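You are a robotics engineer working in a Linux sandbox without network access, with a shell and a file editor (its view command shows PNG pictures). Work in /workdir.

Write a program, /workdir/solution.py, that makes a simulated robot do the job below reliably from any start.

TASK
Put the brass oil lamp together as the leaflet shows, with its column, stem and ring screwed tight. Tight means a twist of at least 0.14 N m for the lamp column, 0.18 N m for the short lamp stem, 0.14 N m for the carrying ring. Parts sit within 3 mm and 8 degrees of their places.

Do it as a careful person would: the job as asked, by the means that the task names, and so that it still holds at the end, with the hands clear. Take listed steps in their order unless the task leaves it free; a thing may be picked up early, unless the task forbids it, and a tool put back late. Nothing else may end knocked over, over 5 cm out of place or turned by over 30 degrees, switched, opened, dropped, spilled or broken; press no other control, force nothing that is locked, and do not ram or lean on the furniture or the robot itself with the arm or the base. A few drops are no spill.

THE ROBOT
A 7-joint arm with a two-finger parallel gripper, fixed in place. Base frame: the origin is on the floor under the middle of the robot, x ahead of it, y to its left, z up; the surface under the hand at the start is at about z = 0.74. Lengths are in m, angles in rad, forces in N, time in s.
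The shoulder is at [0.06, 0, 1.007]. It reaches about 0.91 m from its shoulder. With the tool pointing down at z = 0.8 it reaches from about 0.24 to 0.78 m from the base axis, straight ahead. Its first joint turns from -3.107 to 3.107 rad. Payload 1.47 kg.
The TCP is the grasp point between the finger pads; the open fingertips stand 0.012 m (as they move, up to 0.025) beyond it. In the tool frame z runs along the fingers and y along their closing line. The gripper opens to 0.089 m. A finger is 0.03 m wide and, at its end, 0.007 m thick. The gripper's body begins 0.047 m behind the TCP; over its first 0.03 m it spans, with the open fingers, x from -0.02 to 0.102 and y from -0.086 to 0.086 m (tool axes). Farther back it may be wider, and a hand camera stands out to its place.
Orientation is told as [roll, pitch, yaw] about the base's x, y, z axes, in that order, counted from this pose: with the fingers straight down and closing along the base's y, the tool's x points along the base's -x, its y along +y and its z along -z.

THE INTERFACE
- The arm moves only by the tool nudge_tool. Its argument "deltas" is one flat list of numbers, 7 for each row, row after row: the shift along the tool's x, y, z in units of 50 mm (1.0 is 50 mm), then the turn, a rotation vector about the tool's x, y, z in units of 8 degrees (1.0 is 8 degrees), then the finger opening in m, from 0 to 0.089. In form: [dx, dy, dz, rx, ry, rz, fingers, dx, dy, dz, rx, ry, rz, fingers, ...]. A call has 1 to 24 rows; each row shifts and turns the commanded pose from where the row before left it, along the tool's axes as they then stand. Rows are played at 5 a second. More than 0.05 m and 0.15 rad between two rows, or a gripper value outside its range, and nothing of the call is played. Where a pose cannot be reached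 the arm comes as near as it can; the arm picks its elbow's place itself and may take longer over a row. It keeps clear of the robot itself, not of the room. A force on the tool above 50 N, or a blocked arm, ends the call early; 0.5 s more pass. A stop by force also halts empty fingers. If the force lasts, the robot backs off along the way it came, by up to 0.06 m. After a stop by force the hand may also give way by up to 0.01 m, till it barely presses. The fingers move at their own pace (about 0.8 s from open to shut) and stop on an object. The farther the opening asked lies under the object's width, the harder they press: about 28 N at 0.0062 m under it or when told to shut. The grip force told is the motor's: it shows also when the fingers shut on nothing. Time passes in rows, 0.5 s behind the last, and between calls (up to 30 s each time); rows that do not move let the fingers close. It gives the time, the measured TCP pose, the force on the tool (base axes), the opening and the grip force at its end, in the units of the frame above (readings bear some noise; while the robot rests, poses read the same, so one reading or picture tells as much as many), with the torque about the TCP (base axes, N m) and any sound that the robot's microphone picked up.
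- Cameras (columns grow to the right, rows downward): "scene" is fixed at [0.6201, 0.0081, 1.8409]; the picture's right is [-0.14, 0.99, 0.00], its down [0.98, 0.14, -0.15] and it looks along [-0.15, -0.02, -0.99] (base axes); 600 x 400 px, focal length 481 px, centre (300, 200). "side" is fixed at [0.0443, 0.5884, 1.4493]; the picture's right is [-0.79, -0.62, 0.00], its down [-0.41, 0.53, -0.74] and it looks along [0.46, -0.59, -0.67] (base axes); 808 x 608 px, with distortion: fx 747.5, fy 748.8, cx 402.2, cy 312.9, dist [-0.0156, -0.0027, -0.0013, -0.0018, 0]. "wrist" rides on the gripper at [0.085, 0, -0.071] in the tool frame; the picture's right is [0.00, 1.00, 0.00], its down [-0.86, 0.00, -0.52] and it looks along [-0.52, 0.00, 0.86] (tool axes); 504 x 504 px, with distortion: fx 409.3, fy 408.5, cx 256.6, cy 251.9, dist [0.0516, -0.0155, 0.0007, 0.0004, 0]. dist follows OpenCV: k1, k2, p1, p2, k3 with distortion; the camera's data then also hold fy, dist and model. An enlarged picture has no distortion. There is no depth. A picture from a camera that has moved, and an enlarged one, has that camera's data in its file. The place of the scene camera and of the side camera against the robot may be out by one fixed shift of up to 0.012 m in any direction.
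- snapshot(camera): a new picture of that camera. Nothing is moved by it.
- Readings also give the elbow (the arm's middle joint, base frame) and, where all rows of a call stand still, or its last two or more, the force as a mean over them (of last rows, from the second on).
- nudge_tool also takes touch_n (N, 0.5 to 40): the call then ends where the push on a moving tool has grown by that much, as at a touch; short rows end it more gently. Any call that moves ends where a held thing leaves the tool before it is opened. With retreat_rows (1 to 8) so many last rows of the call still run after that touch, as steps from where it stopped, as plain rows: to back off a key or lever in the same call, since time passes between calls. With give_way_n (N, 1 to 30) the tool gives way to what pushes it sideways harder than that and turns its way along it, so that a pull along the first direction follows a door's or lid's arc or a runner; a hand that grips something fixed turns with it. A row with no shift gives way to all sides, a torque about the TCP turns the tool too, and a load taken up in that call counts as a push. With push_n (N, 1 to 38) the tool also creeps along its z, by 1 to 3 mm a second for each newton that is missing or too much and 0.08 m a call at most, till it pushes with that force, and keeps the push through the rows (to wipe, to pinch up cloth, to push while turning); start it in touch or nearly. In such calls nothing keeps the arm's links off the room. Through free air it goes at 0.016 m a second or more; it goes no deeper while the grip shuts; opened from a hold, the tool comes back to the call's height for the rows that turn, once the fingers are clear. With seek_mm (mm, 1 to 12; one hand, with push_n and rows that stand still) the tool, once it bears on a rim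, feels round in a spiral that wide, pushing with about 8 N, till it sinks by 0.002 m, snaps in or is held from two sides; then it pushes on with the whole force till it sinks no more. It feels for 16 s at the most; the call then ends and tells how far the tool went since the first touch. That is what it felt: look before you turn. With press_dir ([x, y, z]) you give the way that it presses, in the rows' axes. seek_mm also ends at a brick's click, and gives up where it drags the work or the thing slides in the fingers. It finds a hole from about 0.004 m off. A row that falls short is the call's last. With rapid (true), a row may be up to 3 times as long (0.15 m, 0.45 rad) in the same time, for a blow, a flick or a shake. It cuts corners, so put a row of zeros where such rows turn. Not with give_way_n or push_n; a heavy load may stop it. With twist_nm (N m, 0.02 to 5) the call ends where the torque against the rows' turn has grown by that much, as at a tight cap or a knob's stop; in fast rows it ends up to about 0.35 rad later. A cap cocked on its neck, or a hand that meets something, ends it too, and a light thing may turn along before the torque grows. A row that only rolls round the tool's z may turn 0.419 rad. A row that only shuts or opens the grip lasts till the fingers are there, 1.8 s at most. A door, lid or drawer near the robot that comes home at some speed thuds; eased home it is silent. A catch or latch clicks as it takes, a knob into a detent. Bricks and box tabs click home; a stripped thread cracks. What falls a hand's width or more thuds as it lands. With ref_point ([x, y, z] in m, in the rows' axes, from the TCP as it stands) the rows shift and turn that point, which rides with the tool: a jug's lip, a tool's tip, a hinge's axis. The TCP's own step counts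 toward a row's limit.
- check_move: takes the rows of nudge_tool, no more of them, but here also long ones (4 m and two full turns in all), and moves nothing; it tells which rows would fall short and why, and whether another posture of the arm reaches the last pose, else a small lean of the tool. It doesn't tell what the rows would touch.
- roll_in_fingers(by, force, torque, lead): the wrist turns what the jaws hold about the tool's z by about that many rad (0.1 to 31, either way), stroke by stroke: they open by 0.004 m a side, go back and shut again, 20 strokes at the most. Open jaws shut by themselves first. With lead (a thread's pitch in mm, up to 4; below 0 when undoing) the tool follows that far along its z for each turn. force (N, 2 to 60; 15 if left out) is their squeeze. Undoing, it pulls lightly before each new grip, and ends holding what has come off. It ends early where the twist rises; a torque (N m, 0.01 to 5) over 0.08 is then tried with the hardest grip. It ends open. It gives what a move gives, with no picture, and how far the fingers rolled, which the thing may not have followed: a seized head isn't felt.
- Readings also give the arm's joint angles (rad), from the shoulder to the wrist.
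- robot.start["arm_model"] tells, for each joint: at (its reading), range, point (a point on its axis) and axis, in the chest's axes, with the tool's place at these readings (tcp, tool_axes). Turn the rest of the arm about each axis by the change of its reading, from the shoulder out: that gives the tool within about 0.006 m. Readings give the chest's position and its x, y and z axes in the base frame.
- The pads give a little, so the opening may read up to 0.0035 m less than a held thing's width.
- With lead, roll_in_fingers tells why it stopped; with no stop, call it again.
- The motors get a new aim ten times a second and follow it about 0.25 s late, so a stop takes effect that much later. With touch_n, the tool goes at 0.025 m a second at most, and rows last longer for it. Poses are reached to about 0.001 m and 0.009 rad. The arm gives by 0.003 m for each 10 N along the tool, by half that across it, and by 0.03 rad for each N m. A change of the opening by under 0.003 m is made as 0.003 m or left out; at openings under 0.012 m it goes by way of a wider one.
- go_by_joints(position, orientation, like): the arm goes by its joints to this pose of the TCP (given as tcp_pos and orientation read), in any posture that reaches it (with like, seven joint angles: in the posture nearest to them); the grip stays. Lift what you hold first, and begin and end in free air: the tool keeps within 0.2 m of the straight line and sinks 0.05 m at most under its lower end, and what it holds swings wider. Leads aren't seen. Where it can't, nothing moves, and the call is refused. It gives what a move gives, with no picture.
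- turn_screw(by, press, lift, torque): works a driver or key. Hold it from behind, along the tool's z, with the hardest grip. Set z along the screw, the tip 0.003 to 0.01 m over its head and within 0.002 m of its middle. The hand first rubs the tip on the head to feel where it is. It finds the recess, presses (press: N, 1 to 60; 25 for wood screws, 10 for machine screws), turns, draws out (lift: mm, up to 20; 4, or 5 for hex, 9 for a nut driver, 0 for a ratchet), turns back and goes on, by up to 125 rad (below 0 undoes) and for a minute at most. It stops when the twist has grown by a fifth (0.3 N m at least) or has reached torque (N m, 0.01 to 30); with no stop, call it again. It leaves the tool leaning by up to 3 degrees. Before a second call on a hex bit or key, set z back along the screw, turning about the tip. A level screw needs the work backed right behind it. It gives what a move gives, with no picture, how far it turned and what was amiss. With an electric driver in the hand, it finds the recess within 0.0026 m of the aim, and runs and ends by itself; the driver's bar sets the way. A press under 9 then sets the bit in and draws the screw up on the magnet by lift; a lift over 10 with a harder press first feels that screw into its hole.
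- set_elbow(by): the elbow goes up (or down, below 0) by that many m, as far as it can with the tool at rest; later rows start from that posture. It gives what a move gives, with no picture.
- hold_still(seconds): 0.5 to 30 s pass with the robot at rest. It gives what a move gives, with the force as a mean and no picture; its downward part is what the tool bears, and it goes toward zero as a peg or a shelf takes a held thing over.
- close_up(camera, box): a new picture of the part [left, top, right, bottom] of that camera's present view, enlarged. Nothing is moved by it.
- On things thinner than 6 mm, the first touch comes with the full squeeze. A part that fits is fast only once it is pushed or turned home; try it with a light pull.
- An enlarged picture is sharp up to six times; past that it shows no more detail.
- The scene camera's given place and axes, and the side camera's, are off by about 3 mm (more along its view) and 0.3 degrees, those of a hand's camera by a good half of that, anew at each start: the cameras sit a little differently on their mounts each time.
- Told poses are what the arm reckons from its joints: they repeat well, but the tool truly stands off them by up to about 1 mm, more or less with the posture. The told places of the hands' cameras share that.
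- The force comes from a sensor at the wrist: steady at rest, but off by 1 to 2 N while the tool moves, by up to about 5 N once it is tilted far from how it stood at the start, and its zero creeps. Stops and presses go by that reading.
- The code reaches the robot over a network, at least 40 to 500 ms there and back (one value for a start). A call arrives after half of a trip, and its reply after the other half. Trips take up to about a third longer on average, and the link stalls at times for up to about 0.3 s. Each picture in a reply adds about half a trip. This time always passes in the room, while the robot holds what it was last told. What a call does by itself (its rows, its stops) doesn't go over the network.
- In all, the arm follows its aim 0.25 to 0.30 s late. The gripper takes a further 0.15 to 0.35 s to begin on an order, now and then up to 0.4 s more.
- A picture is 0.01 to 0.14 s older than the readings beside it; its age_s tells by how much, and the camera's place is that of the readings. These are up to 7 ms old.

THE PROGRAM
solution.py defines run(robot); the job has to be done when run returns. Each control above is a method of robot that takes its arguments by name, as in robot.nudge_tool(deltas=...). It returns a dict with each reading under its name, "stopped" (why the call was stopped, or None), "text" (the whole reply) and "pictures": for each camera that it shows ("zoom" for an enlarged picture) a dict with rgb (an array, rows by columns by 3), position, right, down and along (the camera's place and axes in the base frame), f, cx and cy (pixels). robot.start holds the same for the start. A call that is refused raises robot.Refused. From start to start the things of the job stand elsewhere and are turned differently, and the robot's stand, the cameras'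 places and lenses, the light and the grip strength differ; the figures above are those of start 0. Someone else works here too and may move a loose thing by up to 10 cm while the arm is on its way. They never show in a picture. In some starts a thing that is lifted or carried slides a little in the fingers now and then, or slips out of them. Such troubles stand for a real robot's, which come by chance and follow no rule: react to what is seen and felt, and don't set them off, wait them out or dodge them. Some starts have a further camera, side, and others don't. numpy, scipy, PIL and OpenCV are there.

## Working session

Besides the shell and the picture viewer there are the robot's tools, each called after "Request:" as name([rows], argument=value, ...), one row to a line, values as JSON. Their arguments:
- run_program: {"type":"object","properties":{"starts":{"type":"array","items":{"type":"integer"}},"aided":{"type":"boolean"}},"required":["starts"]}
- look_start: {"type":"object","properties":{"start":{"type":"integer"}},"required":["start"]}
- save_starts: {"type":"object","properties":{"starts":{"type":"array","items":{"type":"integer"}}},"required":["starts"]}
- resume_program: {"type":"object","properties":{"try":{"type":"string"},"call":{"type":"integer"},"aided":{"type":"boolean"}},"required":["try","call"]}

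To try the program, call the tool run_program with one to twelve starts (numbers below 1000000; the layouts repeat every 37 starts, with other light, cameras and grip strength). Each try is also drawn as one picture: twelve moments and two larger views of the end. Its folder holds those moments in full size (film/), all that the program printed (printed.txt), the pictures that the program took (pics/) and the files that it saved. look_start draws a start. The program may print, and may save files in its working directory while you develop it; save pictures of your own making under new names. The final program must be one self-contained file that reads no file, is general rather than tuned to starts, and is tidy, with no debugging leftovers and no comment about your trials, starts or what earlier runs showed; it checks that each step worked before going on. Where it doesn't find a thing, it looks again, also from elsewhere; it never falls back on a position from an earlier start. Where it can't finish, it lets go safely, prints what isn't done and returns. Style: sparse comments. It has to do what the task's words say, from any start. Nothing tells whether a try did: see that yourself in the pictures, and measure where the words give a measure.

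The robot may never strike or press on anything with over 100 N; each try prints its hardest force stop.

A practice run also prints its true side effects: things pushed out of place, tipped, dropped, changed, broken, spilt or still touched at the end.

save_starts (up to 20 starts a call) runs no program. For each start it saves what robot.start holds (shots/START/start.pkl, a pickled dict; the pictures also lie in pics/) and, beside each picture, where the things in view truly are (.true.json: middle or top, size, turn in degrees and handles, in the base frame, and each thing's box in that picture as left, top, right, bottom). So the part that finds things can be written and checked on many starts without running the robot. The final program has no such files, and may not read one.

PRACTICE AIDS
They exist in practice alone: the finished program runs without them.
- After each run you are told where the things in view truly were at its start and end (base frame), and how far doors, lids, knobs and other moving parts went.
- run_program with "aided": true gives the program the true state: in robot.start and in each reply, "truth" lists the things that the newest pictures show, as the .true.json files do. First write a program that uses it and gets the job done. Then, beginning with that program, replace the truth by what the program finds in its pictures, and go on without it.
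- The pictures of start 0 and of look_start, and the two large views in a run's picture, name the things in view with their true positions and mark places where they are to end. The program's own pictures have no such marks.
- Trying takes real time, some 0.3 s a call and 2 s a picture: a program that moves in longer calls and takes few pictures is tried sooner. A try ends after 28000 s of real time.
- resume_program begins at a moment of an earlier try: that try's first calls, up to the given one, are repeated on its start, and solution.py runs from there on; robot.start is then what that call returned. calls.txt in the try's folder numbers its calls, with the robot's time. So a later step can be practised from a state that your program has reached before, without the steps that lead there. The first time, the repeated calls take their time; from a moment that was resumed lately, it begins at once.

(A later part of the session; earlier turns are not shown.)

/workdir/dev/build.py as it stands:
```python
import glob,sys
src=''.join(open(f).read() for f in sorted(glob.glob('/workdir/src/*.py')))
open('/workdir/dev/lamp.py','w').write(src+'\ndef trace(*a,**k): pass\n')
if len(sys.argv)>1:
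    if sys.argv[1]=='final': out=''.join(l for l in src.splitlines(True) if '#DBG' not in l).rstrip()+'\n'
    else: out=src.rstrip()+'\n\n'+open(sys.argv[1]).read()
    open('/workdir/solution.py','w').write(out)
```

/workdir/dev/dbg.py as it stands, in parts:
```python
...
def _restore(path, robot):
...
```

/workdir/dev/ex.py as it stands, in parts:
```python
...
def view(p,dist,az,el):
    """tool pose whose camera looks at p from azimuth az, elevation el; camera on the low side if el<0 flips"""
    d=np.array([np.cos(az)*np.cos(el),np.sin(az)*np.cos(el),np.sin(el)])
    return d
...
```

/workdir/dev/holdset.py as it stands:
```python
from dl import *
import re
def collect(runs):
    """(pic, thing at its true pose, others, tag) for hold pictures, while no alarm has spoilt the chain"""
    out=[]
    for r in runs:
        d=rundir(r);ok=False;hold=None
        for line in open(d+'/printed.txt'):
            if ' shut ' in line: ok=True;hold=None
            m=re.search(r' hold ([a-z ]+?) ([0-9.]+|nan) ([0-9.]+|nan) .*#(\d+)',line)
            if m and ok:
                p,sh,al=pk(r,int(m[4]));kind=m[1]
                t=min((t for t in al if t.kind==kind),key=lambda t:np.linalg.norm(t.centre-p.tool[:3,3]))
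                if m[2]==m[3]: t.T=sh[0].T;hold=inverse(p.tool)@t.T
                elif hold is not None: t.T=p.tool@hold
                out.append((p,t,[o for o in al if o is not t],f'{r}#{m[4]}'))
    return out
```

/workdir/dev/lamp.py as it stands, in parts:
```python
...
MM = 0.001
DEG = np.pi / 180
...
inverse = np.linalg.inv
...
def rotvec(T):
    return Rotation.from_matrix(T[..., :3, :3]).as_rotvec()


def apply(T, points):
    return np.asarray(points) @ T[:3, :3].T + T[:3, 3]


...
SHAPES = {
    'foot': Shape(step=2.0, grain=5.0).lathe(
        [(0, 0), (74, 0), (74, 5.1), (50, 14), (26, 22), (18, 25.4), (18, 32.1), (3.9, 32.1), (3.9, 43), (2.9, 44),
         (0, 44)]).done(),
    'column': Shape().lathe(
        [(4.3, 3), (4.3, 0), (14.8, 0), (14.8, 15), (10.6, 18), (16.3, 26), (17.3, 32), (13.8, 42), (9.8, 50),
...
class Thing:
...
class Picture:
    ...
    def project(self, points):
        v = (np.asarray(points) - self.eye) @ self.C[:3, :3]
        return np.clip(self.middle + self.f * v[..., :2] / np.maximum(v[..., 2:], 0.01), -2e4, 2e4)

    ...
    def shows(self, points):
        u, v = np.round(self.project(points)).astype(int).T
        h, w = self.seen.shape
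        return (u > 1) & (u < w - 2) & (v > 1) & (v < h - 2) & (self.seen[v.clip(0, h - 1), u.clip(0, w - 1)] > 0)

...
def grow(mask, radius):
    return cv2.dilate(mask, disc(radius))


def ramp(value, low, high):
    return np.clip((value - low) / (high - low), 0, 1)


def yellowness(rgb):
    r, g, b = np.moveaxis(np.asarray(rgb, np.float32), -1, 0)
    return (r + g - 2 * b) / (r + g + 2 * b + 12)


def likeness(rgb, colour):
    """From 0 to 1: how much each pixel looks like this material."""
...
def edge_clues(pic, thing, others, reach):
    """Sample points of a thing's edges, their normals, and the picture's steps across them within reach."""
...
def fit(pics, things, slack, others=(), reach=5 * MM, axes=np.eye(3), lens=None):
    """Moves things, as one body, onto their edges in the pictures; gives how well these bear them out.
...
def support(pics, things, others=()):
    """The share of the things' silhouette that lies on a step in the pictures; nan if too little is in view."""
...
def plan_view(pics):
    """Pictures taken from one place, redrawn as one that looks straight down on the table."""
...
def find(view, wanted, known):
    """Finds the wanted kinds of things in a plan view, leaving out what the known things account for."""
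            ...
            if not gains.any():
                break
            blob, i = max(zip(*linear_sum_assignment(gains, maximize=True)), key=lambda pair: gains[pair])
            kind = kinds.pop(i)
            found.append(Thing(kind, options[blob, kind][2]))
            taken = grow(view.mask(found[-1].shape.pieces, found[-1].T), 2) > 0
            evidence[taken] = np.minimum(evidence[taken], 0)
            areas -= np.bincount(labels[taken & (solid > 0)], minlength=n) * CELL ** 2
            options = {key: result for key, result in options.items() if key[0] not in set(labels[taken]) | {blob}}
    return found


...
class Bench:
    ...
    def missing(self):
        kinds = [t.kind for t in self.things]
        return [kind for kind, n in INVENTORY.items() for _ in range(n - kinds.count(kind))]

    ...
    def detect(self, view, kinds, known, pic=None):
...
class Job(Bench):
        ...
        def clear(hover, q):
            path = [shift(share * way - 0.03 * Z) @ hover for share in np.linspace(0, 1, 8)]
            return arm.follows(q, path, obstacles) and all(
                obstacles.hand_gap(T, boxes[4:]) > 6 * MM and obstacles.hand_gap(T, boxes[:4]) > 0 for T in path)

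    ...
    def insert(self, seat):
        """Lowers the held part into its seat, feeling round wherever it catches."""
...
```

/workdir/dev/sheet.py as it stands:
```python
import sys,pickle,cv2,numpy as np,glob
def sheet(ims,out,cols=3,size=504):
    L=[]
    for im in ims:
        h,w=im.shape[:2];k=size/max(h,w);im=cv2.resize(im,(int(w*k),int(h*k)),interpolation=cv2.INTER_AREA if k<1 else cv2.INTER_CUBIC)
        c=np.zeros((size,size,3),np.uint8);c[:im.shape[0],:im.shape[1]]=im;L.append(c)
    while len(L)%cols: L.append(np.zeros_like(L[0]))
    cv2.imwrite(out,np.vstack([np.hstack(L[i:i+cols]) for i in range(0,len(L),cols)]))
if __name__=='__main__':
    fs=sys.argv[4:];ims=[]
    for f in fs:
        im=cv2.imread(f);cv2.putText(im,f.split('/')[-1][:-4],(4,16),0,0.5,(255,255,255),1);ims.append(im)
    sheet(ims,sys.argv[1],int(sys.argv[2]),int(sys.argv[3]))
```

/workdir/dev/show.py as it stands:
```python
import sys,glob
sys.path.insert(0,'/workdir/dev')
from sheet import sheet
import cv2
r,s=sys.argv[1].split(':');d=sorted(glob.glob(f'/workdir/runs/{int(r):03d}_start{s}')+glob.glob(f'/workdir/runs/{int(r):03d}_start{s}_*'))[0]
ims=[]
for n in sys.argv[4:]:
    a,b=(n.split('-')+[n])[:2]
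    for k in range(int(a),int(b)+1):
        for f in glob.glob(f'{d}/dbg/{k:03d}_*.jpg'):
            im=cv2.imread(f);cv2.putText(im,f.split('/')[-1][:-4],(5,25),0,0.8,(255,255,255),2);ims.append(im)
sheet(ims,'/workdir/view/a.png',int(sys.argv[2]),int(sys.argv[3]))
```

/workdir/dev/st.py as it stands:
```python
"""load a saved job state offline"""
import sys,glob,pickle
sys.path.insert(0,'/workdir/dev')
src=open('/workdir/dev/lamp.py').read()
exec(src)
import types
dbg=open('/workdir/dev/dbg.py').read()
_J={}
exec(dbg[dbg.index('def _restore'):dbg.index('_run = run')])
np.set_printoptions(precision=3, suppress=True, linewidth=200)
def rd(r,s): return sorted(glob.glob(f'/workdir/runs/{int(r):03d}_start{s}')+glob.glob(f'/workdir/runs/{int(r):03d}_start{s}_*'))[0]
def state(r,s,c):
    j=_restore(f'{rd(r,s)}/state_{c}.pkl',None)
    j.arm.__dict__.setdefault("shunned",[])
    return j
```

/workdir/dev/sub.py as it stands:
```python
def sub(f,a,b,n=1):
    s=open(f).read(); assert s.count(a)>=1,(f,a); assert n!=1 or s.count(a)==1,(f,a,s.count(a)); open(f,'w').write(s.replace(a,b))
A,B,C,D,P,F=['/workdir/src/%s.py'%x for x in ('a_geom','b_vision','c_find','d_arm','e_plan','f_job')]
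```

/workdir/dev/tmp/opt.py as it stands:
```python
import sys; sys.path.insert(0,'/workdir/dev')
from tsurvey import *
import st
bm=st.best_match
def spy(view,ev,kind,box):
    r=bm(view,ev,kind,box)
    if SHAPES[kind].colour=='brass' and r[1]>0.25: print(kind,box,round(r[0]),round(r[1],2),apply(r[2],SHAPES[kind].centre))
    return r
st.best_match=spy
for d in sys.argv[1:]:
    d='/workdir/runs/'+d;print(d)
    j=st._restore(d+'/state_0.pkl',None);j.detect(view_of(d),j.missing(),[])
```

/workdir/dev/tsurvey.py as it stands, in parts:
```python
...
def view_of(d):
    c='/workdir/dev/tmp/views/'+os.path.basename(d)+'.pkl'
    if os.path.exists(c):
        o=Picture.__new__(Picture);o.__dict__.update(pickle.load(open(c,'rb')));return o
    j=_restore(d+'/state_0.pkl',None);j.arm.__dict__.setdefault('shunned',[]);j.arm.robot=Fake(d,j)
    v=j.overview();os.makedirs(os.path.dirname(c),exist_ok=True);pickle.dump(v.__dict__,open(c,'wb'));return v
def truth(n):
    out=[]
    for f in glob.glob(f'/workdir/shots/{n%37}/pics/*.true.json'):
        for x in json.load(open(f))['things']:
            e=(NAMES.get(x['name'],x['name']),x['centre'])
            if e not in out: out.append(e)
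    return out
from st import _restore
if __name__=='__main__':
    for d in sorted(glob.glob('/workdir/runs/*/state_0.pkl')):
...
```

View /workdir/view/a.png

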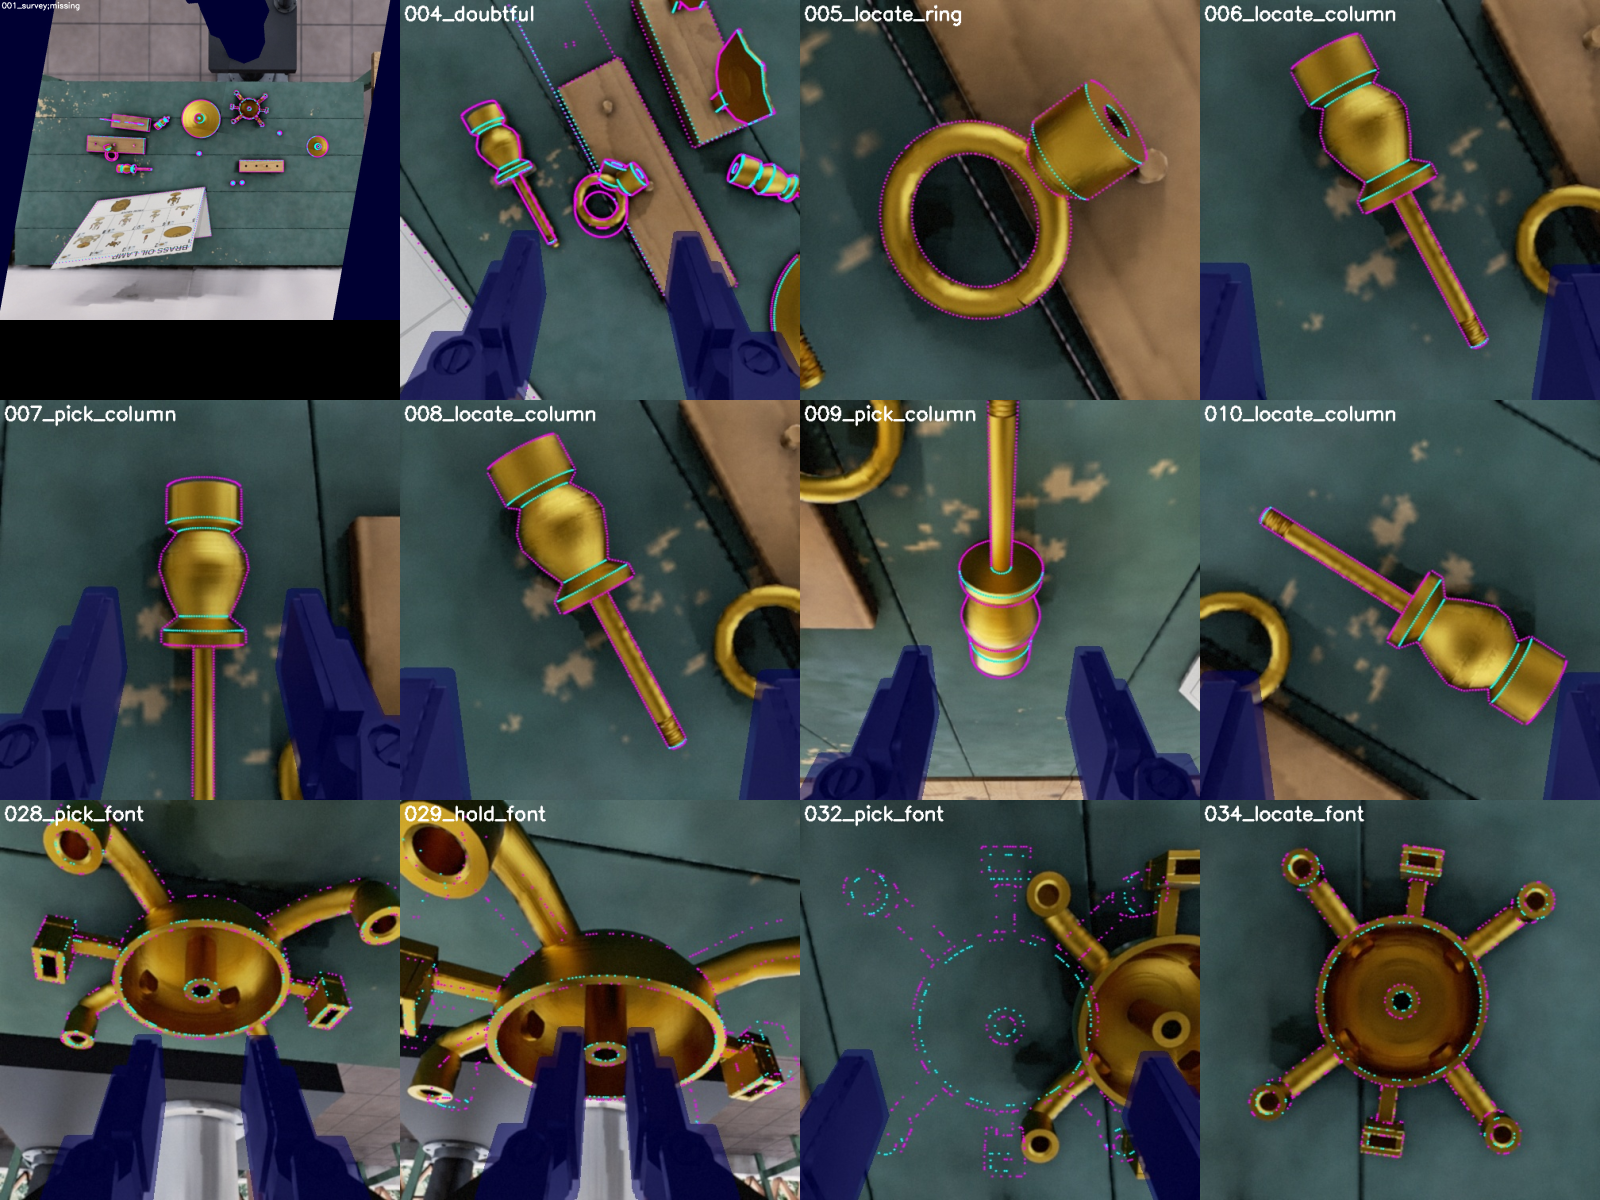

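```bash
cd /workdir/dev; cat thold.py | head -40; cat > tmp/sup.py <<'E'
import sys; sys.path.insert(0,'/workdir/dev')
from st import *
def load(r,s,n):
    S=pickle.load(open(f'{rd(r,s)}/dbg/{n:03d}.pkl','rb'))
    rgb=cv2.imdecode(S['jpg'],1)
    p=Picture(rgb,S['C'],S['f'],*(S['middle']+0.5));p.seen=np.unpackbits(S['seen'])[:rgb.shape[0]*rgb.shape[1]].reshape(rgb.shape[:2]);p.tool=S['tool']
    return p,[Thing(k,T) for k,T in S['shown']],[Thing(k,T) for k,T,f in S['all']]
if __name__=='__main__':
  ims=[]
  for n in (6,7,11,13):
    p,sh,al=load(61,22,n);t=sh[0];o=[a for a in al if a.kind!=t.kind]
    pts,ac,rim,pl,stg,px=edge_clues(p,t,o,1.5*MM)
    best=pl[np.arange(len(pl)),stg.argmax(1)]
    print(n,p.rgb.shape,p.f,'pixel mm',px*1000,'support',support([p],[t],o),'rim',rim.sum(),'best strength',np.percentile(stg.max(1)[rim],[10,50,90]),'offset',np.percentile(best[rim]*1000,[10,30,50,70,90]))
    c=p.project(t.centre).astype(int);ims.append(cv2.resize(p.rgb[max(c[1]-200,0):c[1]+100,c[0]-150:c[0]+150,::-1],(750,750),interpolation=cv2.INTER_NEAREST))
  cv2.imwrite('/workdir/view/a.png',np.hstack(ims[:2]))
E
python3 tmp/sup.py
```

```text
from holdset import *
S=collect([23])
print(len(S))
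def hits(pic,t,others):
    c=edge_clues(pic,t,others,1.5*MM)
    if c is None: return np.zeros(0),np.zeros(0,bool)
    _,_,rim,places,strength,pixel=c
    near=abs(places)<max(0.5*MM*t.shape.step**0.7,1.2*pixel)
    return ramp((strength*near).max(1),0.03,0.2),rim
for p,t,o,tag in S:
    p.cluttered=True
    ax=p.tool[:3,:3]
    c=Thing(t.kind,t.T.copy())
    fit([p],[c],[0.6 * MM, 0.3 * MM, 0.6 * MM, 0.006, 0.015, 0.006],o,2*MM,ax)
    h,rim=hits(p,c,o)
    res=[]
    pivot=apply(p.tool,(0,0,0.018))
    for angle, drop in itertools.product((0, -12, 12, -25, 25, -40, 40), (0, 0.007)):
        g=Thing(t.kind,shift(-drop * Z) @ about(pivot, turn(angle * DEG * ax[:, 1]))@t.T)
        fit([p],[g],[4 * MM, 0.5 * MM, 4 * MM, 0.02, 0.15, 0.02],o,5*MM,ax)
        d=np.linalg.norm(g.centre-c.centre)*1000;a=np.degrees(np.arccos(min(1,g.T[:3,2]@c.T[:3,2])))
        hh,rr=hits(p,g,o)
        if d>1.5 or a>4: res.append((round(float((hh-0.5).sum()),1),round(float(hh.mean()),2),len(hh),round(d,1),round(a)))
    print(tag,t.kind,len(h),rim.sum(),h[rim].mean().round(2),h.mean().round(2),(h-0.5).sum().round(1),'| best wrong',max(res) if res else None, max(r[1] for r in res) if res else None,14-len(res))
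6 (504, 504, 3) 922.8 pixel mm 0.298009077363453 support 0.876223 rim 342 best strength [0.599 0.872 0.953] offset [-0.736 -0.331 -0.137  0.03   0.163]
7 (504, 504, 3) 521.6 pixel mm 0.2930780135185744 support 0.48781806 rim 310 best strength [0.388 0.866 0.955] offset [-1.424 -0.679 -0.278 -0.115  0.955]
11 (504, 504, 3) 467.0 pixel mm 0.31094720612762994 support 0.42816204 rim 374 best strength [0.246 0.751 0.949] offset [-1.589 -0.835 -0.412 -0.054  1.281]
13 (504, 504, 3) 432.9 pixel mm 0.3021611740184881 support 0.3636251 rim 347 best strength [0.032 0.279 0.937] offset [-1.605 -0.696 -0.234  0.334  1.461]
```

View /workdir/view/a.png

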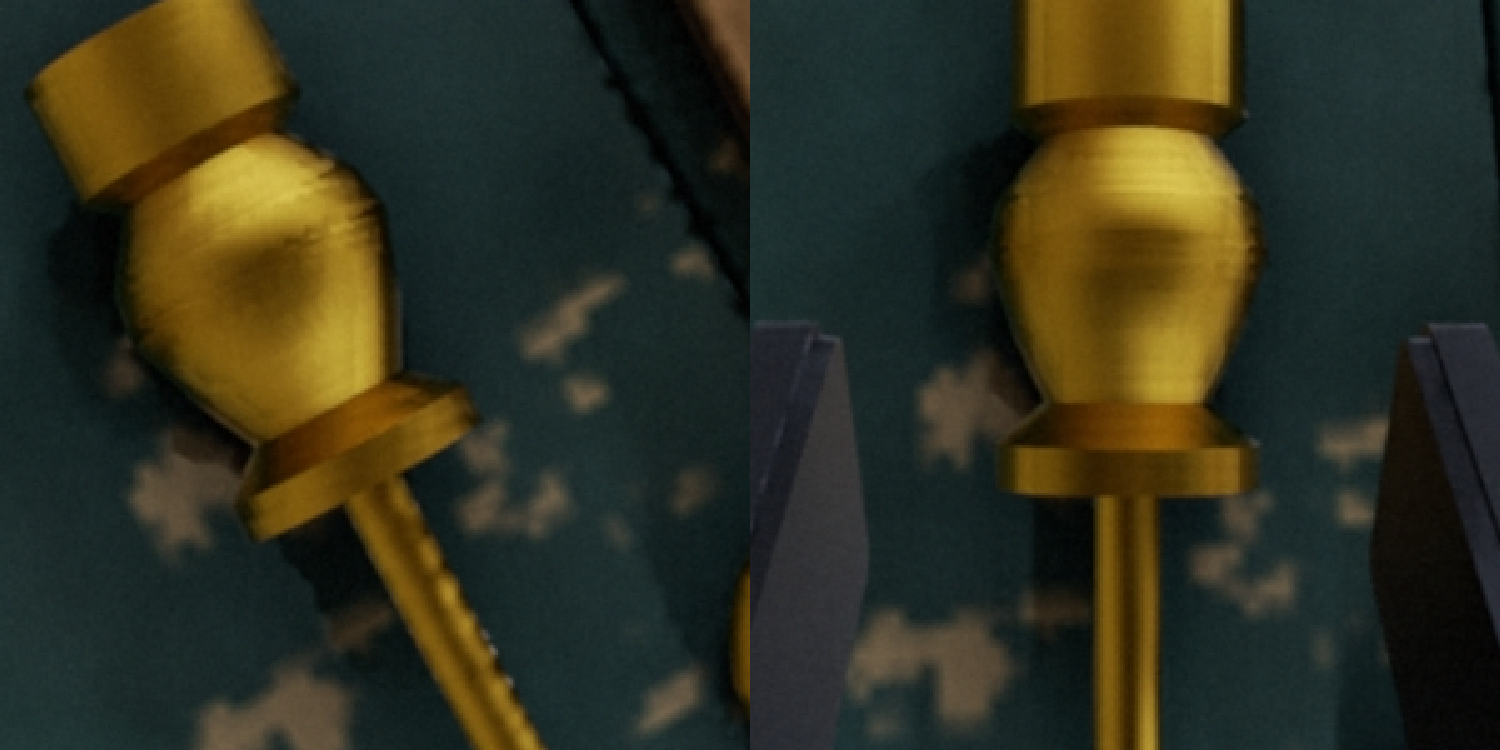

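```bash
cd /workdir/dev; cat > tmp/pickset.py <<'E'
import sys; sys.path.insert(0,'/workdir/dev'); sys.path.insert(0,'/workdir/dev/tmp')
from sup import *
import os
rows=[]
for f in sorted(glob.glob('/workdir/runs/06[01]_*/dbg/*_pick_*.jpg')):
    d=f.split('/')[3];r,s=int(d[:3]),int(d.split('start')[1]);n=int(os.path.basename(f)[:3])
    p,sh,al=load(r,s,n);t=sh[0];o=[a for a in al if not (a.kind==t.kind and np.linalg.norm(a.centre-t.centre)<0.02)]
    s0=support([p],[t],o);c=Thing(t.kind,t.T.copy())
    s1=fit([p],[c],[MM,MM,0.3*MM]+[0.004]*3,o,2*MM)
    dd=(c.centre-t.centre)@p.tool[:3,:3]*1000
    rows.append((s0,s1,*abs(dd)))
    if s0<0.75 or s1<0.8 or np.linalg.norm(dd)>0.8: print(d,n,t.kind,round(s0,2),round(s1,2),dd.round(2),(rotvec(c.T@inverse(t.T))/DEG).round(2))
print(len(rows),np.percentile(rows,[5,25,50,75,95],axis=0))
E
python3 tmp/pickset.py; python3 show.py 61:22 2 700 3 29
```

```text
060_start55 18 lid 0.73 0.96 [ 0.5   0.58 -0.59] [-0.02 -0.02 -0.  ]
060_start85 5 column 0.76 0.8 [ 0.13  0.07 -0.16] [-0.02  0.02 -0.05]
061_start20 12 column 0.71 0.8 [0.08 0.12 0.54] [-0.06 -0.05  0.  ]
061_start20 30 lid 0.75 1.0 [-0.35 -0.66  0.42] [0.02 0.01 0.  ]
061_start20 38 stem 0.59 0.88 [1.41 0.23 0.3 ] [ 0.1  -0.27 -0.03]
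061_start22 7 column 0.49 0.82 [-1.32 -0.02 -0.32] [ 0.28 -0.02 -0.06]
061_start22 9 column 0.46 0.79 [ 1.25 -0.09  0.17] [ 0.21 -0.01 -0.01]
061_start22 11 column 0.43 0.8 [ 1.31 -0.2   0.54] [ 0.4  -0.01  0.11]
061_start22 13 column 0.36 0.77 [ 2.02 -0.11 -0.13] [ 0.4  -0.01  0.09]
061_start22 15 column 0.45 0.78 [1.84 0.16 0.08] [ 0.33 -0.01 -0.01]
061_start22 17 column 0.41 0.79 [ 1.19 -0.31  0.69] [ 0.45 -0.    0.19]
061_start22 19 column 0.38 0.77 [ 2.03 -0.16 -0.11] [ 0.45 -0.01  0.06]
061_start22 21 column 0.71 0.8 [-1.19 -0.15  0.5 ] [ 0.21 -0.    0.1 ]
061_start22 28 font 0.72 0.76 [-0.23 -0.4   0.36] [-0.03  0.01  0.03]
061_start22 32 font 0.05 0.08 [ 0.57 -0.02  0.23] [ 0.   -0.    0.04]
061_start22 35 font 0.48 0.52 [ 0.01 -0.3   0.05] [ 0.09  0.   -0.03]
061_start22 58 ring 0.63 0.94 [ 1.54 -0.3   0.66] [-0.05 -0.19 -0.06]
061_start22 97 shade 0.6 0.95 [-0.65 -0.57  0.42] [-0.15 -0.14 -0.06]
061_start25 5 column 0.82 0.8 [-0.04 -0.1   0.05] [ 0.02 -0.01  0.04]
061_start25 8 column 0.74 0.83 [-0.01 -0.19  0.05] [-0.    0.01 -0.13]
061_start25 36 ring 0.75 0.78 [-0.99 -0.37  0.21] [-0.01  0.17  0.08]
061_start25 74 shade 0.75 0.98 [-0.31 -0.41  0.35] [ 0.03 -0.05  0.08]
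160 [[0.487 0.793 0.007 0.011 0.014]
 [0.861 0.901 0.033 0.049 0.048]
 [0.93  0.948 0.074 0.105 0.085]
 [0.968 0.975 0.139 0.16  0.171]
 [0.988 0.992 1.195 0.371 0.426]]
```

View /workdir/view/a.png

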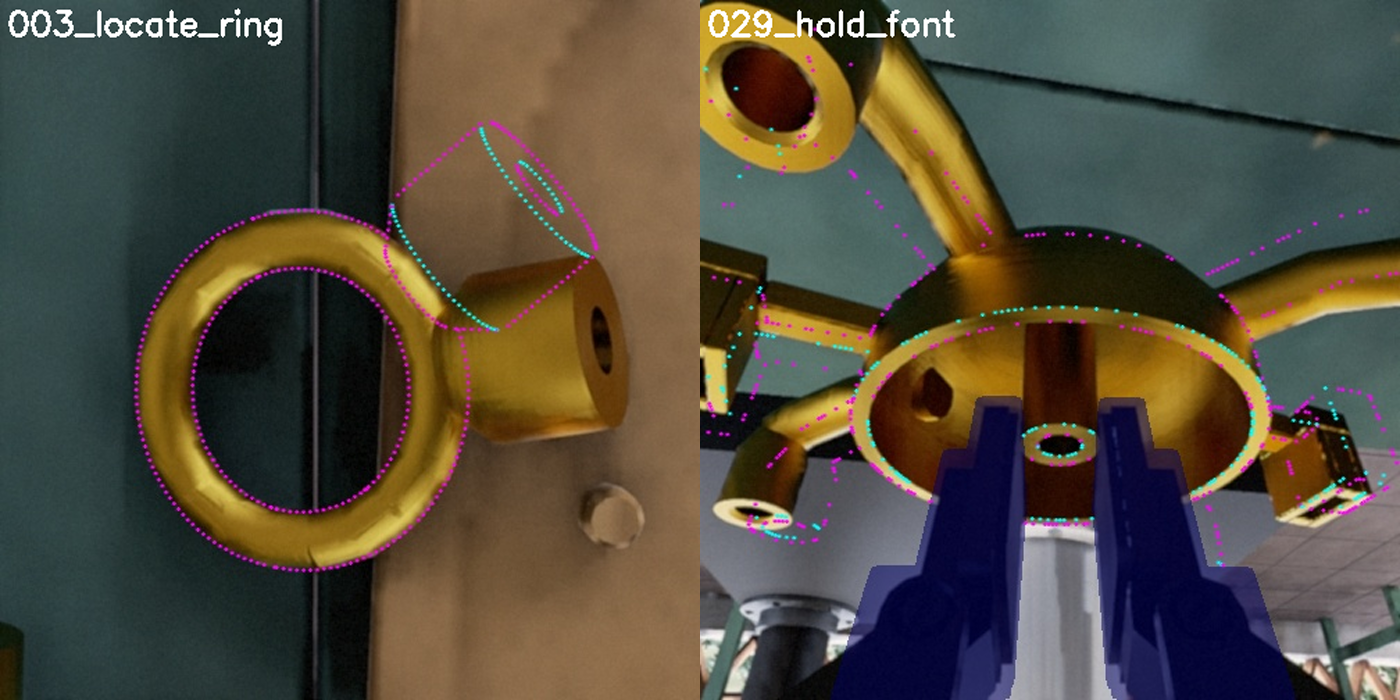

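```bash
cd /workdir; cp "runs/061_start20/dbg/001_survey;missing.jpg" view/a.jpg; cd dev; python3 tmp/opt.py 061_start20
```

```text
/workdir/runs/061_start20
lid [593  60  72  70] 2033 0.74 [0.017 0.661 0.75 ]
column [593  60  72  70] 793 0.72 [0.041 0.652 0.803]
ring [593  60  72  70] 580 0.65 [0.027 0.661 0.748]
stem [593  60  72  70] 668 0.75 [0.036 0.648 0.754]
font [295 237 142 140] 4743 0.84 [0.283 0.325 0.758]
lid [295 237 142 140] 3183 0.93 [0.286 0.33  0.75 ]
column [295 237 142 140] 1100 0.75 [0.276 0.35  0.756]
ring [295 237 142 140] 476 0.61 [0.273 0.312 0.748]
stem [295 237 142 140] 575 0.73 [0.308 0.315 0.754]
font [352 448 127 129] 3192 0.67 [0.552 0.393 0.758]
lid [352 448 127 129] 2823 0.88 [0.517 0.369 0.75 ]
column [352 448 127 129] 1051 0.72 [0.535 0.381 0.756]
ring [352 448 127 129] 515 0.62 [0.588 0.365 0.748]
stem [352 448 127 129] 685 0.78 [0.542 0.329 0.754]
foot [352 448 127 129] 11131 0.98 [0.544 0.391 0.762]
column [191 487  33  61] 169 0.4 [0.53  0.128 0.803]
stem [191 487  33  61] 581 0.72 [0.546 0.129 0.754]
font [326 578  94  79] 1536 0.46 [0.576 0.397 0.758]
lid [326 578  94  79] 2737 0.86 [0.576 0.403 0.75 ]
column [326 578  94  79] 1291 0.79 [0.675 0.331 0.756]
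ring [326 578  94  79] 241 0.43 [0.66  0.361 0.748]
stem [326 578  94  79] 746 0.81 [0.655 0.358 0.754]
foot [326 578  94  79] 2731 0.49 [0.576 0.39  0.762]
ring [ 92 637  55  48] 369 0.54 [0.726 0.018 0.748]
column [326 578  94  79] 1291 0.79 [0.675 0.331 0.756]
ring [326 578  94  79] 241 0.43 [0.66  0.361 0.748]
stem [326 578  94  79] 746 0.81 [0.655 0.358 0.754]
```

View /workdir/view/a.jpg

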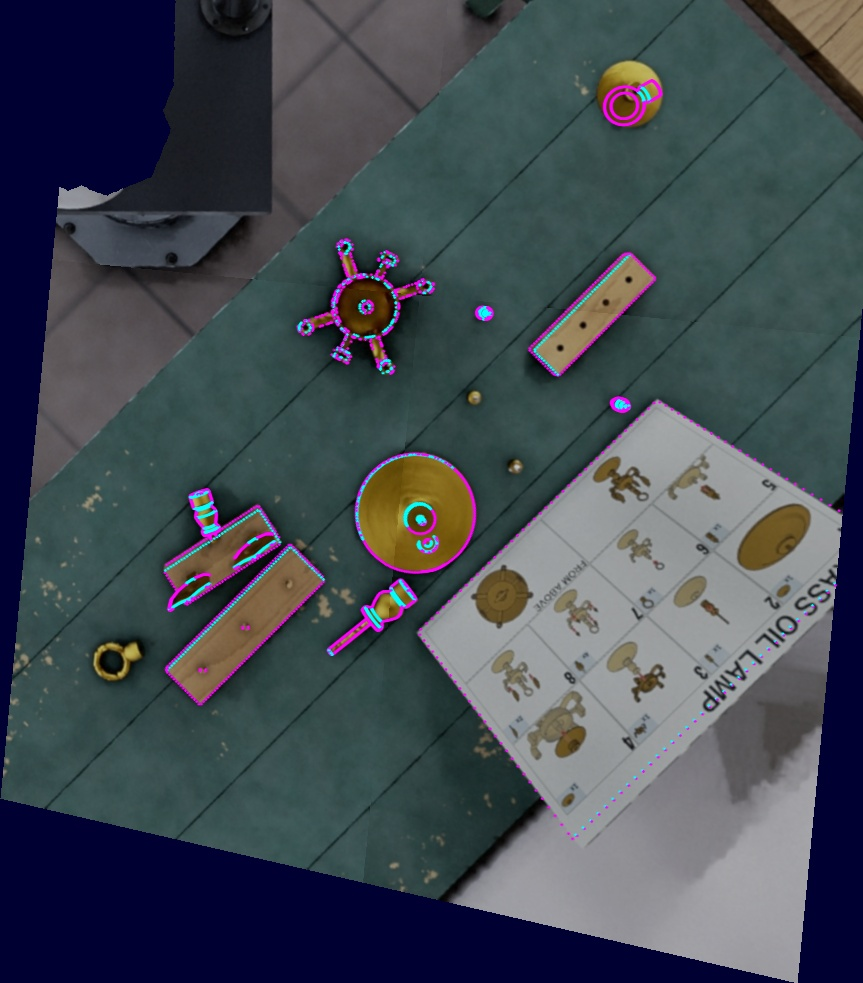

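```bash
cd /workdir/dev; python3 - <<'E'
from sub import *
sub(C,'''            options = {key: result for key, result in options.items() if key[0] not in set(labels[taken]) | {blob}}
''','''            touched = set(labels[grow(taken.astype(np.uint8), 60) > 0]) | {blob}
            options = {key: result for key, result in options.items() if key[0] not in touched}
''')
E
cd ..; python3 dev/build.py dev/dbg.py; cd dev; cat > tmp/wk.py <<'E'
import sys; sys.path.insert(0,'/workdir/dev')
from tsurvey import *
import st
bm=st.best_match
log=[]
def spy(view,ev,kind,box):
    r=bm(view,ev,kind,box)
    if kind=='wick holder':
        T=r[2];w,b=(cv2.getRectSubPix(view.rgb,(n,n),view.project(apply(T,z*MM*Z)).tolist()) for n,z in ((4,33),(10,19)))
        log.append((r[1],apply(T,SHAPES[kind].centre),likeness(w,'paper').mean(),w.reshape(-1,3).mean(0),ramp(yellowness(b),0.2,0.36).mean()))
    return r
st.best_match=spy
for d in sorted(glob.glob('/workdir/runs/*/state_0.pkl')):
    d=os.path.dirname(d);r=int(os.path.basename(d)[:3]);n=int(d.split('start')[1].split('_')[0])
    if r<43: continue
    v=view_of(d);log.clear()
    j=st._restore(d+'/state_0.pkl',None);j.__dict__.setdefault('emptied',[]);j.detect(v,j.missing(),[])
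    tab=np.median(v.rgb[(likeness(v.rgb,'table')>0.5)&(v.seen>0)],0)
    log.sort(key=lambda e:-e[0]);u=[]
    for e in log:
        if all(np.linalg.norm(e[1]-x[1])>0.012 for x in u): u.append(e)
    print(os.path.basename(d),'table',tab,[round(float(e[0]),2) for e in u[:7]],'white',[round(float(e[2]),2) for e in u[:5]],u[3][3].round(),flush=True)
E
python3 tmp/wk.py
```

```text
043_start10 table [72. 97. 84.] [0.73, 0.73, 0.72, 0.69, 0.18, 0.09, 0.08] white [0.58, 1.0, 1.0, 1.0, 0.0] [199. 197. 190.]
043_start11 table [59. 85. 76.] [0.74, 0.7, 0.69, 0.65, 0.15, 0.06, 0.0] white [0.93, 1.0, 1.0, 1.0, 0.0] [210. 217. 212.]
043_start6 table [57. 79. 71.] [0.72, 0.7, 0.67, 0.6, 0.15, 0.05, 0.02] white [1.0, 0.9, 1.0, 1.0, 0.0] [172. 173. 164.]
043_start8 table [67. 95. 86.] [0.79, 0.75, 0.7, 0.69, 0.22, 0.19, 0.13] white [0.7, 0.7, 1.0, 1.0, 0.49] [218. 219. 197.]
044_start6 table [57. 79. 71.] [0.72, 0.7, 0.67, 0.6, 0.15, 0.05, 0.02] white [1.0, 0.96, 1.0, 1.0, 0.0] [172. 173. 164.]
045_start0 table [65. 92. 81.] [0.87, 0.85, 0.8, 0.74, 0.08, 0.06] white [0.92, 0.76, 0.84, 0.98, 0.0] [201. 200. 179.]
045_start12 table [56. 82. 80.] [0.72, 0.69, 0.64, 0.62, 0.11, 0.09, 0.06] white [0.74, 0.99, 0.91, 0.96, 0.0] [216. 208. 175.]
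045_start13 table [48. 70. 68.] [0.65, 0.59, 0.58, 0.53, 0.06, 0.0] white [1.0, 1.0, 0.51, 1.0, 0.59] [173. 171. 163.]
045_start14 table [53. 77. 71.] [0.85, 0.69, 0.68, 0.56, 0.14, 0.05, 0.0] white [1.0, 1.0, 0.97, 1.0, 0.0] [166. 167. 148.]
045_start4 table [65. 92. 84.] [0.81, 0.68, 0.67, 0.62, 0.14, 0.0, 0.0] white [0.98, 0.94, 1.0, 0.97, 0.0] [178. 172. 160.]
045_start9 table [63. 85. 74.] [0.76, 0.76, 0.74, 0.66, 0.27, 0.21, 0.17] white [0.92, 0.69, 0.96, 0.96, 0.5] [224. 210. 184.]
048_start15 table [55. 75. 65.] [0.71, 0.7, 0.69, 0.63, 0.24, 0.16, 0.04] white [0.94, 0.97, 1.0, 1.0, 0.5] [195. 192. 175.]
048_start16 table [49. 71. 63.] [0.72, 0.71, 0.63, 0.59, 0.17, 0.16, 0.1] white [1.0, 0.99, 0.98, 1.0, 0.5] [145. 148. 143.]
048_start17 table [55. 78. 71.] [0.63, 0.56, 0.56, 0.45, 0.15, 0.12, 0.1] white [0.99, 1.0, 1.0, 0.6, 0.74] [114. 112. 101.]
048_start19 table [70. 90. 75.] [0.78, 0.74, 0.73, 0.65, 0.15, 0.13, 0.0] white [0.97, 1.0, 1.0, 0.93, 0.53] [175. 165. 142.]
048_start2 table [63. 84. 73.] [0.74, 0.74, 0.71, 0.71, 0.14, 0.1, 0.0] white [0.94, 0.97, 1.0, 0.86, 0.0] [183. 174. 156.]
048_start7 table [58. 85. 80.] [0.65, 0.55, 0.53, 0.5, 0.28, 0.08, 0.02] white [0.87, 0.41, 1.0, 0.95, 0.17] [167. 168. 156.]
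058_start38 table [66. 89. 78.] [0.87, 0.78, 0.71, 0.69, 0.27, 0.27, 0.13] white [0.77, 0.87, 0.91, 0.88, 0.51] [226. 212. 176.]
058_start40 table [63. 85. 72.] [0.88, 0.71, 0.69, 0.58, 0.15, 0.04, 0.02] white [1.0, 0.99, 1.0, 0.41, 0.0] [141. 127.  99.]
058_start41 table [ 72. 100.  86.] [0.75, 0.74, 0.71, 0.7, 0.13, 0.0, 0.0] white [0.82, 1.0, 1.0, 1.0, 0.0] [213. 213. 200.]
058_start42 table [70. 98. 88.] [0.76, 0.73, 0.72, 0.63, 0.15, 0.0, 0.0] white [0.98, 1.0, 0.92, 1.0, 0.0] [207. 212. 200.]
058_start47 table [55. 78. 71.] [0.7, 0.58, 0.56, 0.53, 0.33, 0.13, 0.11] white [0.98, 0.96, 1.0, 0.91, 1.0] [162. 160. 142.]
058_start48 table [54. 78. 74.] [0.74, 0.74, 0.7, 0.66, 0.11, 0.11, 0.07] white [0.96, 0.97, 0.99, 1.0, 0.0] [185. 182. 174.]
060_start43 table [56. 82. 82.] [0.63, 0.53, 0.52, 0.46, 0.13, 0.11, 0.08] white [0.9, 1.0, 1.0, 1.0, 0.21] [202. 201. 195.]
060_start45 table [67. 96. 93.] [0.7, 0.69, 0.66, 0.6, 0.11, 0.0, -0.0] white [0.96, 1.0, 1.0, 1.0, 0.0] [205. 211. 212.]
060_start53 table [62. 83. 74.] [0.71, 0.65, 0.64, 0.61, 0.22, 0.1, 0.07] white [0.92, 0.9, 1.0, 1.0, 0.34] [199. 196. 184.]
060_start55 table [46. 70. 69.] [0.56, 0.55, 0.5, 0.46, 0.07] white [0.83, 0.91, 1.0, 1.0, 0.0] [173. 174. 170.]
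060_start77 table [69. 94. 82.] [0.86, 0.73, 0.7, 0.69, 0.0, 0.0] white [0.98, 0.96, 0.94, 1.0, 0.0] [195. 192. 183.]
060_start85 table [65. 89. 79.] [0.75, 0.71, 0.69, 0.65, 0.11, 0.11, 0.08] white [0.96, 1.0, 1.0, 1.0, 0.9] [190. 184. 171.]
061_start20 table [38. 59. 58.] [0.54, 0.52, 0.36, 0.21] white [0.9, 1.0, 0.3, 0.32] [93. 90. 81.]
061_start21 table [66. 92. 81.] [0.77, 0.74, 0.73, 0.72, 0.13] white [0.98, 1.0, 1.0, 1.0, 0.0] [218. 220. 215.]
061_start22 table [53. 78. 77.] [0.67, 0.54, 0.5, 0.42, 0.0, 0.0, 0.0] white [0.89, 1.0, 0.39, 0.36, 0.0] [130. 114.  80.]
061_start23 table [74. 98. 86.] [0.64, 0.63, 0.55, 0.51, 0.06, 0.0, 0.0] white [0.73, 0.49, 0.98, 0.98, 0.0] [194. 178. 153.]
061_start24 table [58. 79. 69.] [0.68, 0.63, 0.56, 0.54, 0.15, 0.01] white [1.0, 0.99, 0.81, 0.87, 0.0] [158. 149. 137.]
061_start25 table [ 80. 109.  99.] [0.69, 0.64, 0.59, 0.54, 0.15, -0.0, 0.0] white [1.0, 1.0, 1.0, 0.81, 0.0] [142. 138. 114.]
```

```bash
cd /workdir/dev; cat > tmp/wk2.py <<'E'
import sys; sys.path.insert(0,'/workdir/dev')
from tsurvey import *
import st
bm=st.best_match
log=[]
def spy(view,ev,kind,box):
    r=bm(view,ev,kind,box);log.append((r[1],apply(r[2],SHAPES[kind].centre),kind,r[2]));return r
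st.best_match=spy
mode=sys.argv[1];R=[]
for d in sorted(glob.glob('/workdir/runs/*/state_0.pkl')):
    d=os.path.dirname(d);r=int(os.path.basename(d)[:3]);n=int(d.split('start')[1].split('_')[0])
    if r<45: continue
    v=view_of(d);log.clear()
    tab=np.median(v.rgb[(likeness(v.rgb,'table')>0.5)&(v.seen>0)],0)
    g={'none':1,'grey':92/tab[1],'rgb':np.array([67,92,81])/tab}[mode]
    v.rgb=np.clip(v.rgb*g,0,255).astype(np.uint8)
    j=st._restore(d+'/state_0.pkl',None);j.__dict__.setdefault('emptied',[]);F=j.detect(v,j.missing(),[])
    q={t.kind:e[0] for t in F for e in log if e[3] is t.T}
    log.sort(key=lambda e:-e[0]);u=[]
    for e in log:
        if e[2]=='wick holder' and all(np.linalg.norm(e[1]-x[1])>0.012 for x in u): u.append(e)
    s=[float(e[0]) for e in u]+[0]*5
    bad=[k for k,c in truth(n) if k!='leaflet' and min([np.linalg.norm((t.centre-c)[:2]) for t in F if t.kind==k],default=9)>0.022]
    K=['font','lid','column','stem','ring','shade block','peg board','wick block']
    R.append([s[3],s[4]]+[q.get(k,np.nan) for k in K])
    if bad or len(F)<16: print(os.path.basename(d),len(F),bad)
print(mode,['wick4','false']+K);print(np.nanpercentile(R,[0,10,50,90,100],axis=0).round(2))
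E
(python3 tmp/wk2.py none; python3 tmp/wk2.py grey) > tmp/o1.txt 2>&1 & python3 tmp/wk2.py rgb; wait; cat tmp/o1.txt
```

```text
061_start20 15 []
061_start22 15 []
rgb ['wick4', 'false', 'font', 'lid', 'column', 'stem', 'ring', 'shade block', 'peg board', 'wick block']
[[0.3  0.   0.78 0.71 0.63 0.66 0.51 0.68 0.75 0.95]
 [0.47 0.05 0.8  0.81 0.7  0.73 0.54 0.75 0.84 0.95]
 [0.65 0.13 0.88 0.92 0.79 0.81 0.74 0.83 0.97 0.97]
 [0.71 0.26 0.91 0.95 0.87 0.88 0.84 0.9  0.99 0.99]
 [0.75 0.28 0.92 0.97 0.89 0.9  0.87 0.94 0.99 0.99]]
048_start7 15 ['ring']
061_start20 14 []
none ['wick4', 'false', 'font', 'lid', 'column', 'stem', 'ring', 'shade block', 'peg board', 'wick block']
[[0.21 0.   0.65 0.65 0.58 0.64 0.45 0.68 0.75 0.95]
 [0.46 0.06 0.76 0.74 0.63 0.67 0.54 0.75 0.85 0.96]
 [0.6  0.14 0.85 0.91 0.76 0.74 0.67 0.83 0.97 0.98]
 [0.7  0.27 0.91 0.95 0.85 0.88 0.81 0.89 0.98 0.99]
 [0.74 0.33 0.92 0.96 0.87 0.89 0.84 0.94 0.99 0.99]]
048_start7 15 ['ring']
grey ['wick4', 'false', 'font', 'lid', 'column', 'stem', 'ring', 'shade block', 'peg board', 'wick block']
[[0.45 0.   0.7  0.66 0.59 0.66 0.46 0.68 0.75 0.95]
 [0.5  0.01 0.77 0.75 0.65 0.67 0.57 0.75 0.84 0.96]
 [0.63 0.14 0.86 0.91 0.77 0.75 0.69 0.83 0.97 0.98]
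 [0.7  0.28 0.91 0.95 0.85 0.89 0.82 0.88 0.98 0.99]
 [0.74 0.29 0.93 0.96 0.89 0.9  0.84 0.94 0.99 0.99]]
```

```bash
cd /workdir/dev; sed -i "s/'rgb':np.array(\[67,92,81\])\/tab}/'rgb':np.array([67,92,81])\/tab,'half':np.sqrt(np.array([67,92,81])\/tab*92\/tab[1])}/" tmp/wk2.py; cat > tmp/wk3.py <<'E'
import sys; sys.path.insert(0,'/workdir/dev'); sys.path.insert(0,'/workdir/dev/tmp')
from sup import *
from tsurvey import truth
import os, collections
res=collections.defaultdict(collections.Counter);tabs=[]
fs=[f for f in sorted(glob.glob('/workdir/runs/0[456]*/dbg/*_doubtful.jpg')) if os.path.exists(f.rsplit('/',1)[0]+'/'+os.path.basename(f)[:3]+'.pkl')]
by=collections.defaultdict(list)
for f in fs: by[f.split('/')[3]].append(f)
fs=[f for v in by.values() for f in v[::max(1,len(v)//4)][:5]]
print(len(fs))
for f in fs:
    d=f.split('/')[3];r,s=int(d[:3]),int(d.split('start')[1].split('_')[0]);n=int(os.path.basename(f)[:3])
    p,sh,al=load(r,s,n)
    S=pickle.load(open(f'{rd(r,s)}/dbg/{n:03d}.pkl','rb'))
    fitted=[Thing(k,T) for k,T,x in S['all'] if x]
    known=fitted+[t for t in al if t.shape.colour in('wood','paper') or t.kind=='shade']
    loose=[Thing(k,T) for k,T,x in S['all'] if not x and 'brass' in SHAPES[k].colour and k!='shade']
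    loose=[t for t in loose if p.shows(t.points).mean()>0.9 and support([p],[t],al)>0.7]
    if not loose: continue
    for mode in ('none','grey','half'):
        v=plan_view([p]);m=(likeness(v.rgb,'table')>0.5)&(v.seen>0)
        if not m.any(): continue
        tab=np.median(v.rgb[m],0)
        if mode=='none': tabs.append(tab)
        g={'none':1,'grey':92/tab[1],'half':np.sqrt(np.array([67,92,81])/tab*92/tab[1])}[mode]
        v.rgb=np.clip(v.rgb*np.clip(g,0.7,1.8),0,255).astype(np.uint8)
        others=[t for t in al if not any(t.kind==l.kind and np.linalg.norm(t.centre-l.centre)<1e-6 for l in loose)]
        F=find(v,[t.kind for t in loose]+['wick holder'],others)
        for t in loose: res[mode][t.kind,any(x.kind==t.kind and np.linalg.norm(x.centre-t.centre)<0.012 for x in F)]+=1
        for x in F:
            if not any(x.kind==t.kind and np.linalg.norm(x.centre-t.centre)<0.012 for t in loose): res[mode]['false',x.kind]+=1
for m in res: print(m,sorted(res[m].items(),key=str))
print(np.percentile(tabs,[0,10,50,90,100],axis=0))
E
python3 tmp/wk2.py half > tmp/o1.txt 2>&1 & python3 tmp/wk3.py; wait; cat tmp/o1.txt
```

```text
75
none [(('column', False), 1), (('column', True), 3), (('false', 'column'), 1), (('false', 'wick holder'), 11), (('font', True), 1), (('foot', True), 3), (('lid', True), 3), (('ring', True), 4), (('stem', True), 5), (('wick holder', True), 43)]
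grey [(('column', False), 1), (('column', True), 3), (('false', 'column'), 1), (('false', 'wick holder'), 11), (('font', True), 1), (('foot', True), 3), (('lid', True), 3), (('ring', True), 4), (('stem', True), 5), (('wick holder', True), 43)]
half [(('column', False), 1), (('column', True), 3), (('false', 'column'), 1), (('false', 'wick holder'), 11), (('font', True), 1), (('foot', True), 3), (('lid', True), 3), (('ring', True), 4), (('stem', True), 5), (('wick holder', True), 43)]
[[37.  57.  53. ]
 [42.  62.6 56. ]
 [50.  74.  71. ]
 [64.  88.2 82.8]
 [72.  99.  97. ]]
half ['wick4', 'false', 'font', 'lid', 'column', 'stem', 'ring', 'shade block', 'peg board', 'wick block']
[[0.47 0.   0.75 0.69 0.63 0.67 0.48 0.68 0.75 0.95]
 [0.49 0.05 0.8  0.8  0.67 0.72 0.54 0.75 0.84 0.96]
 [0.64 0.14 0.86 0.91 0.78 0.78 0.72 0.83 0.97 0.97]
 [0.7  0.27 0.9  0.95 0.85 0.89 0.83 0.89 0.99 0.99]
 [0.75 0.29 0.92 0.96 0.89 0.9  0.84 0.94 0.99 0.99]]
```

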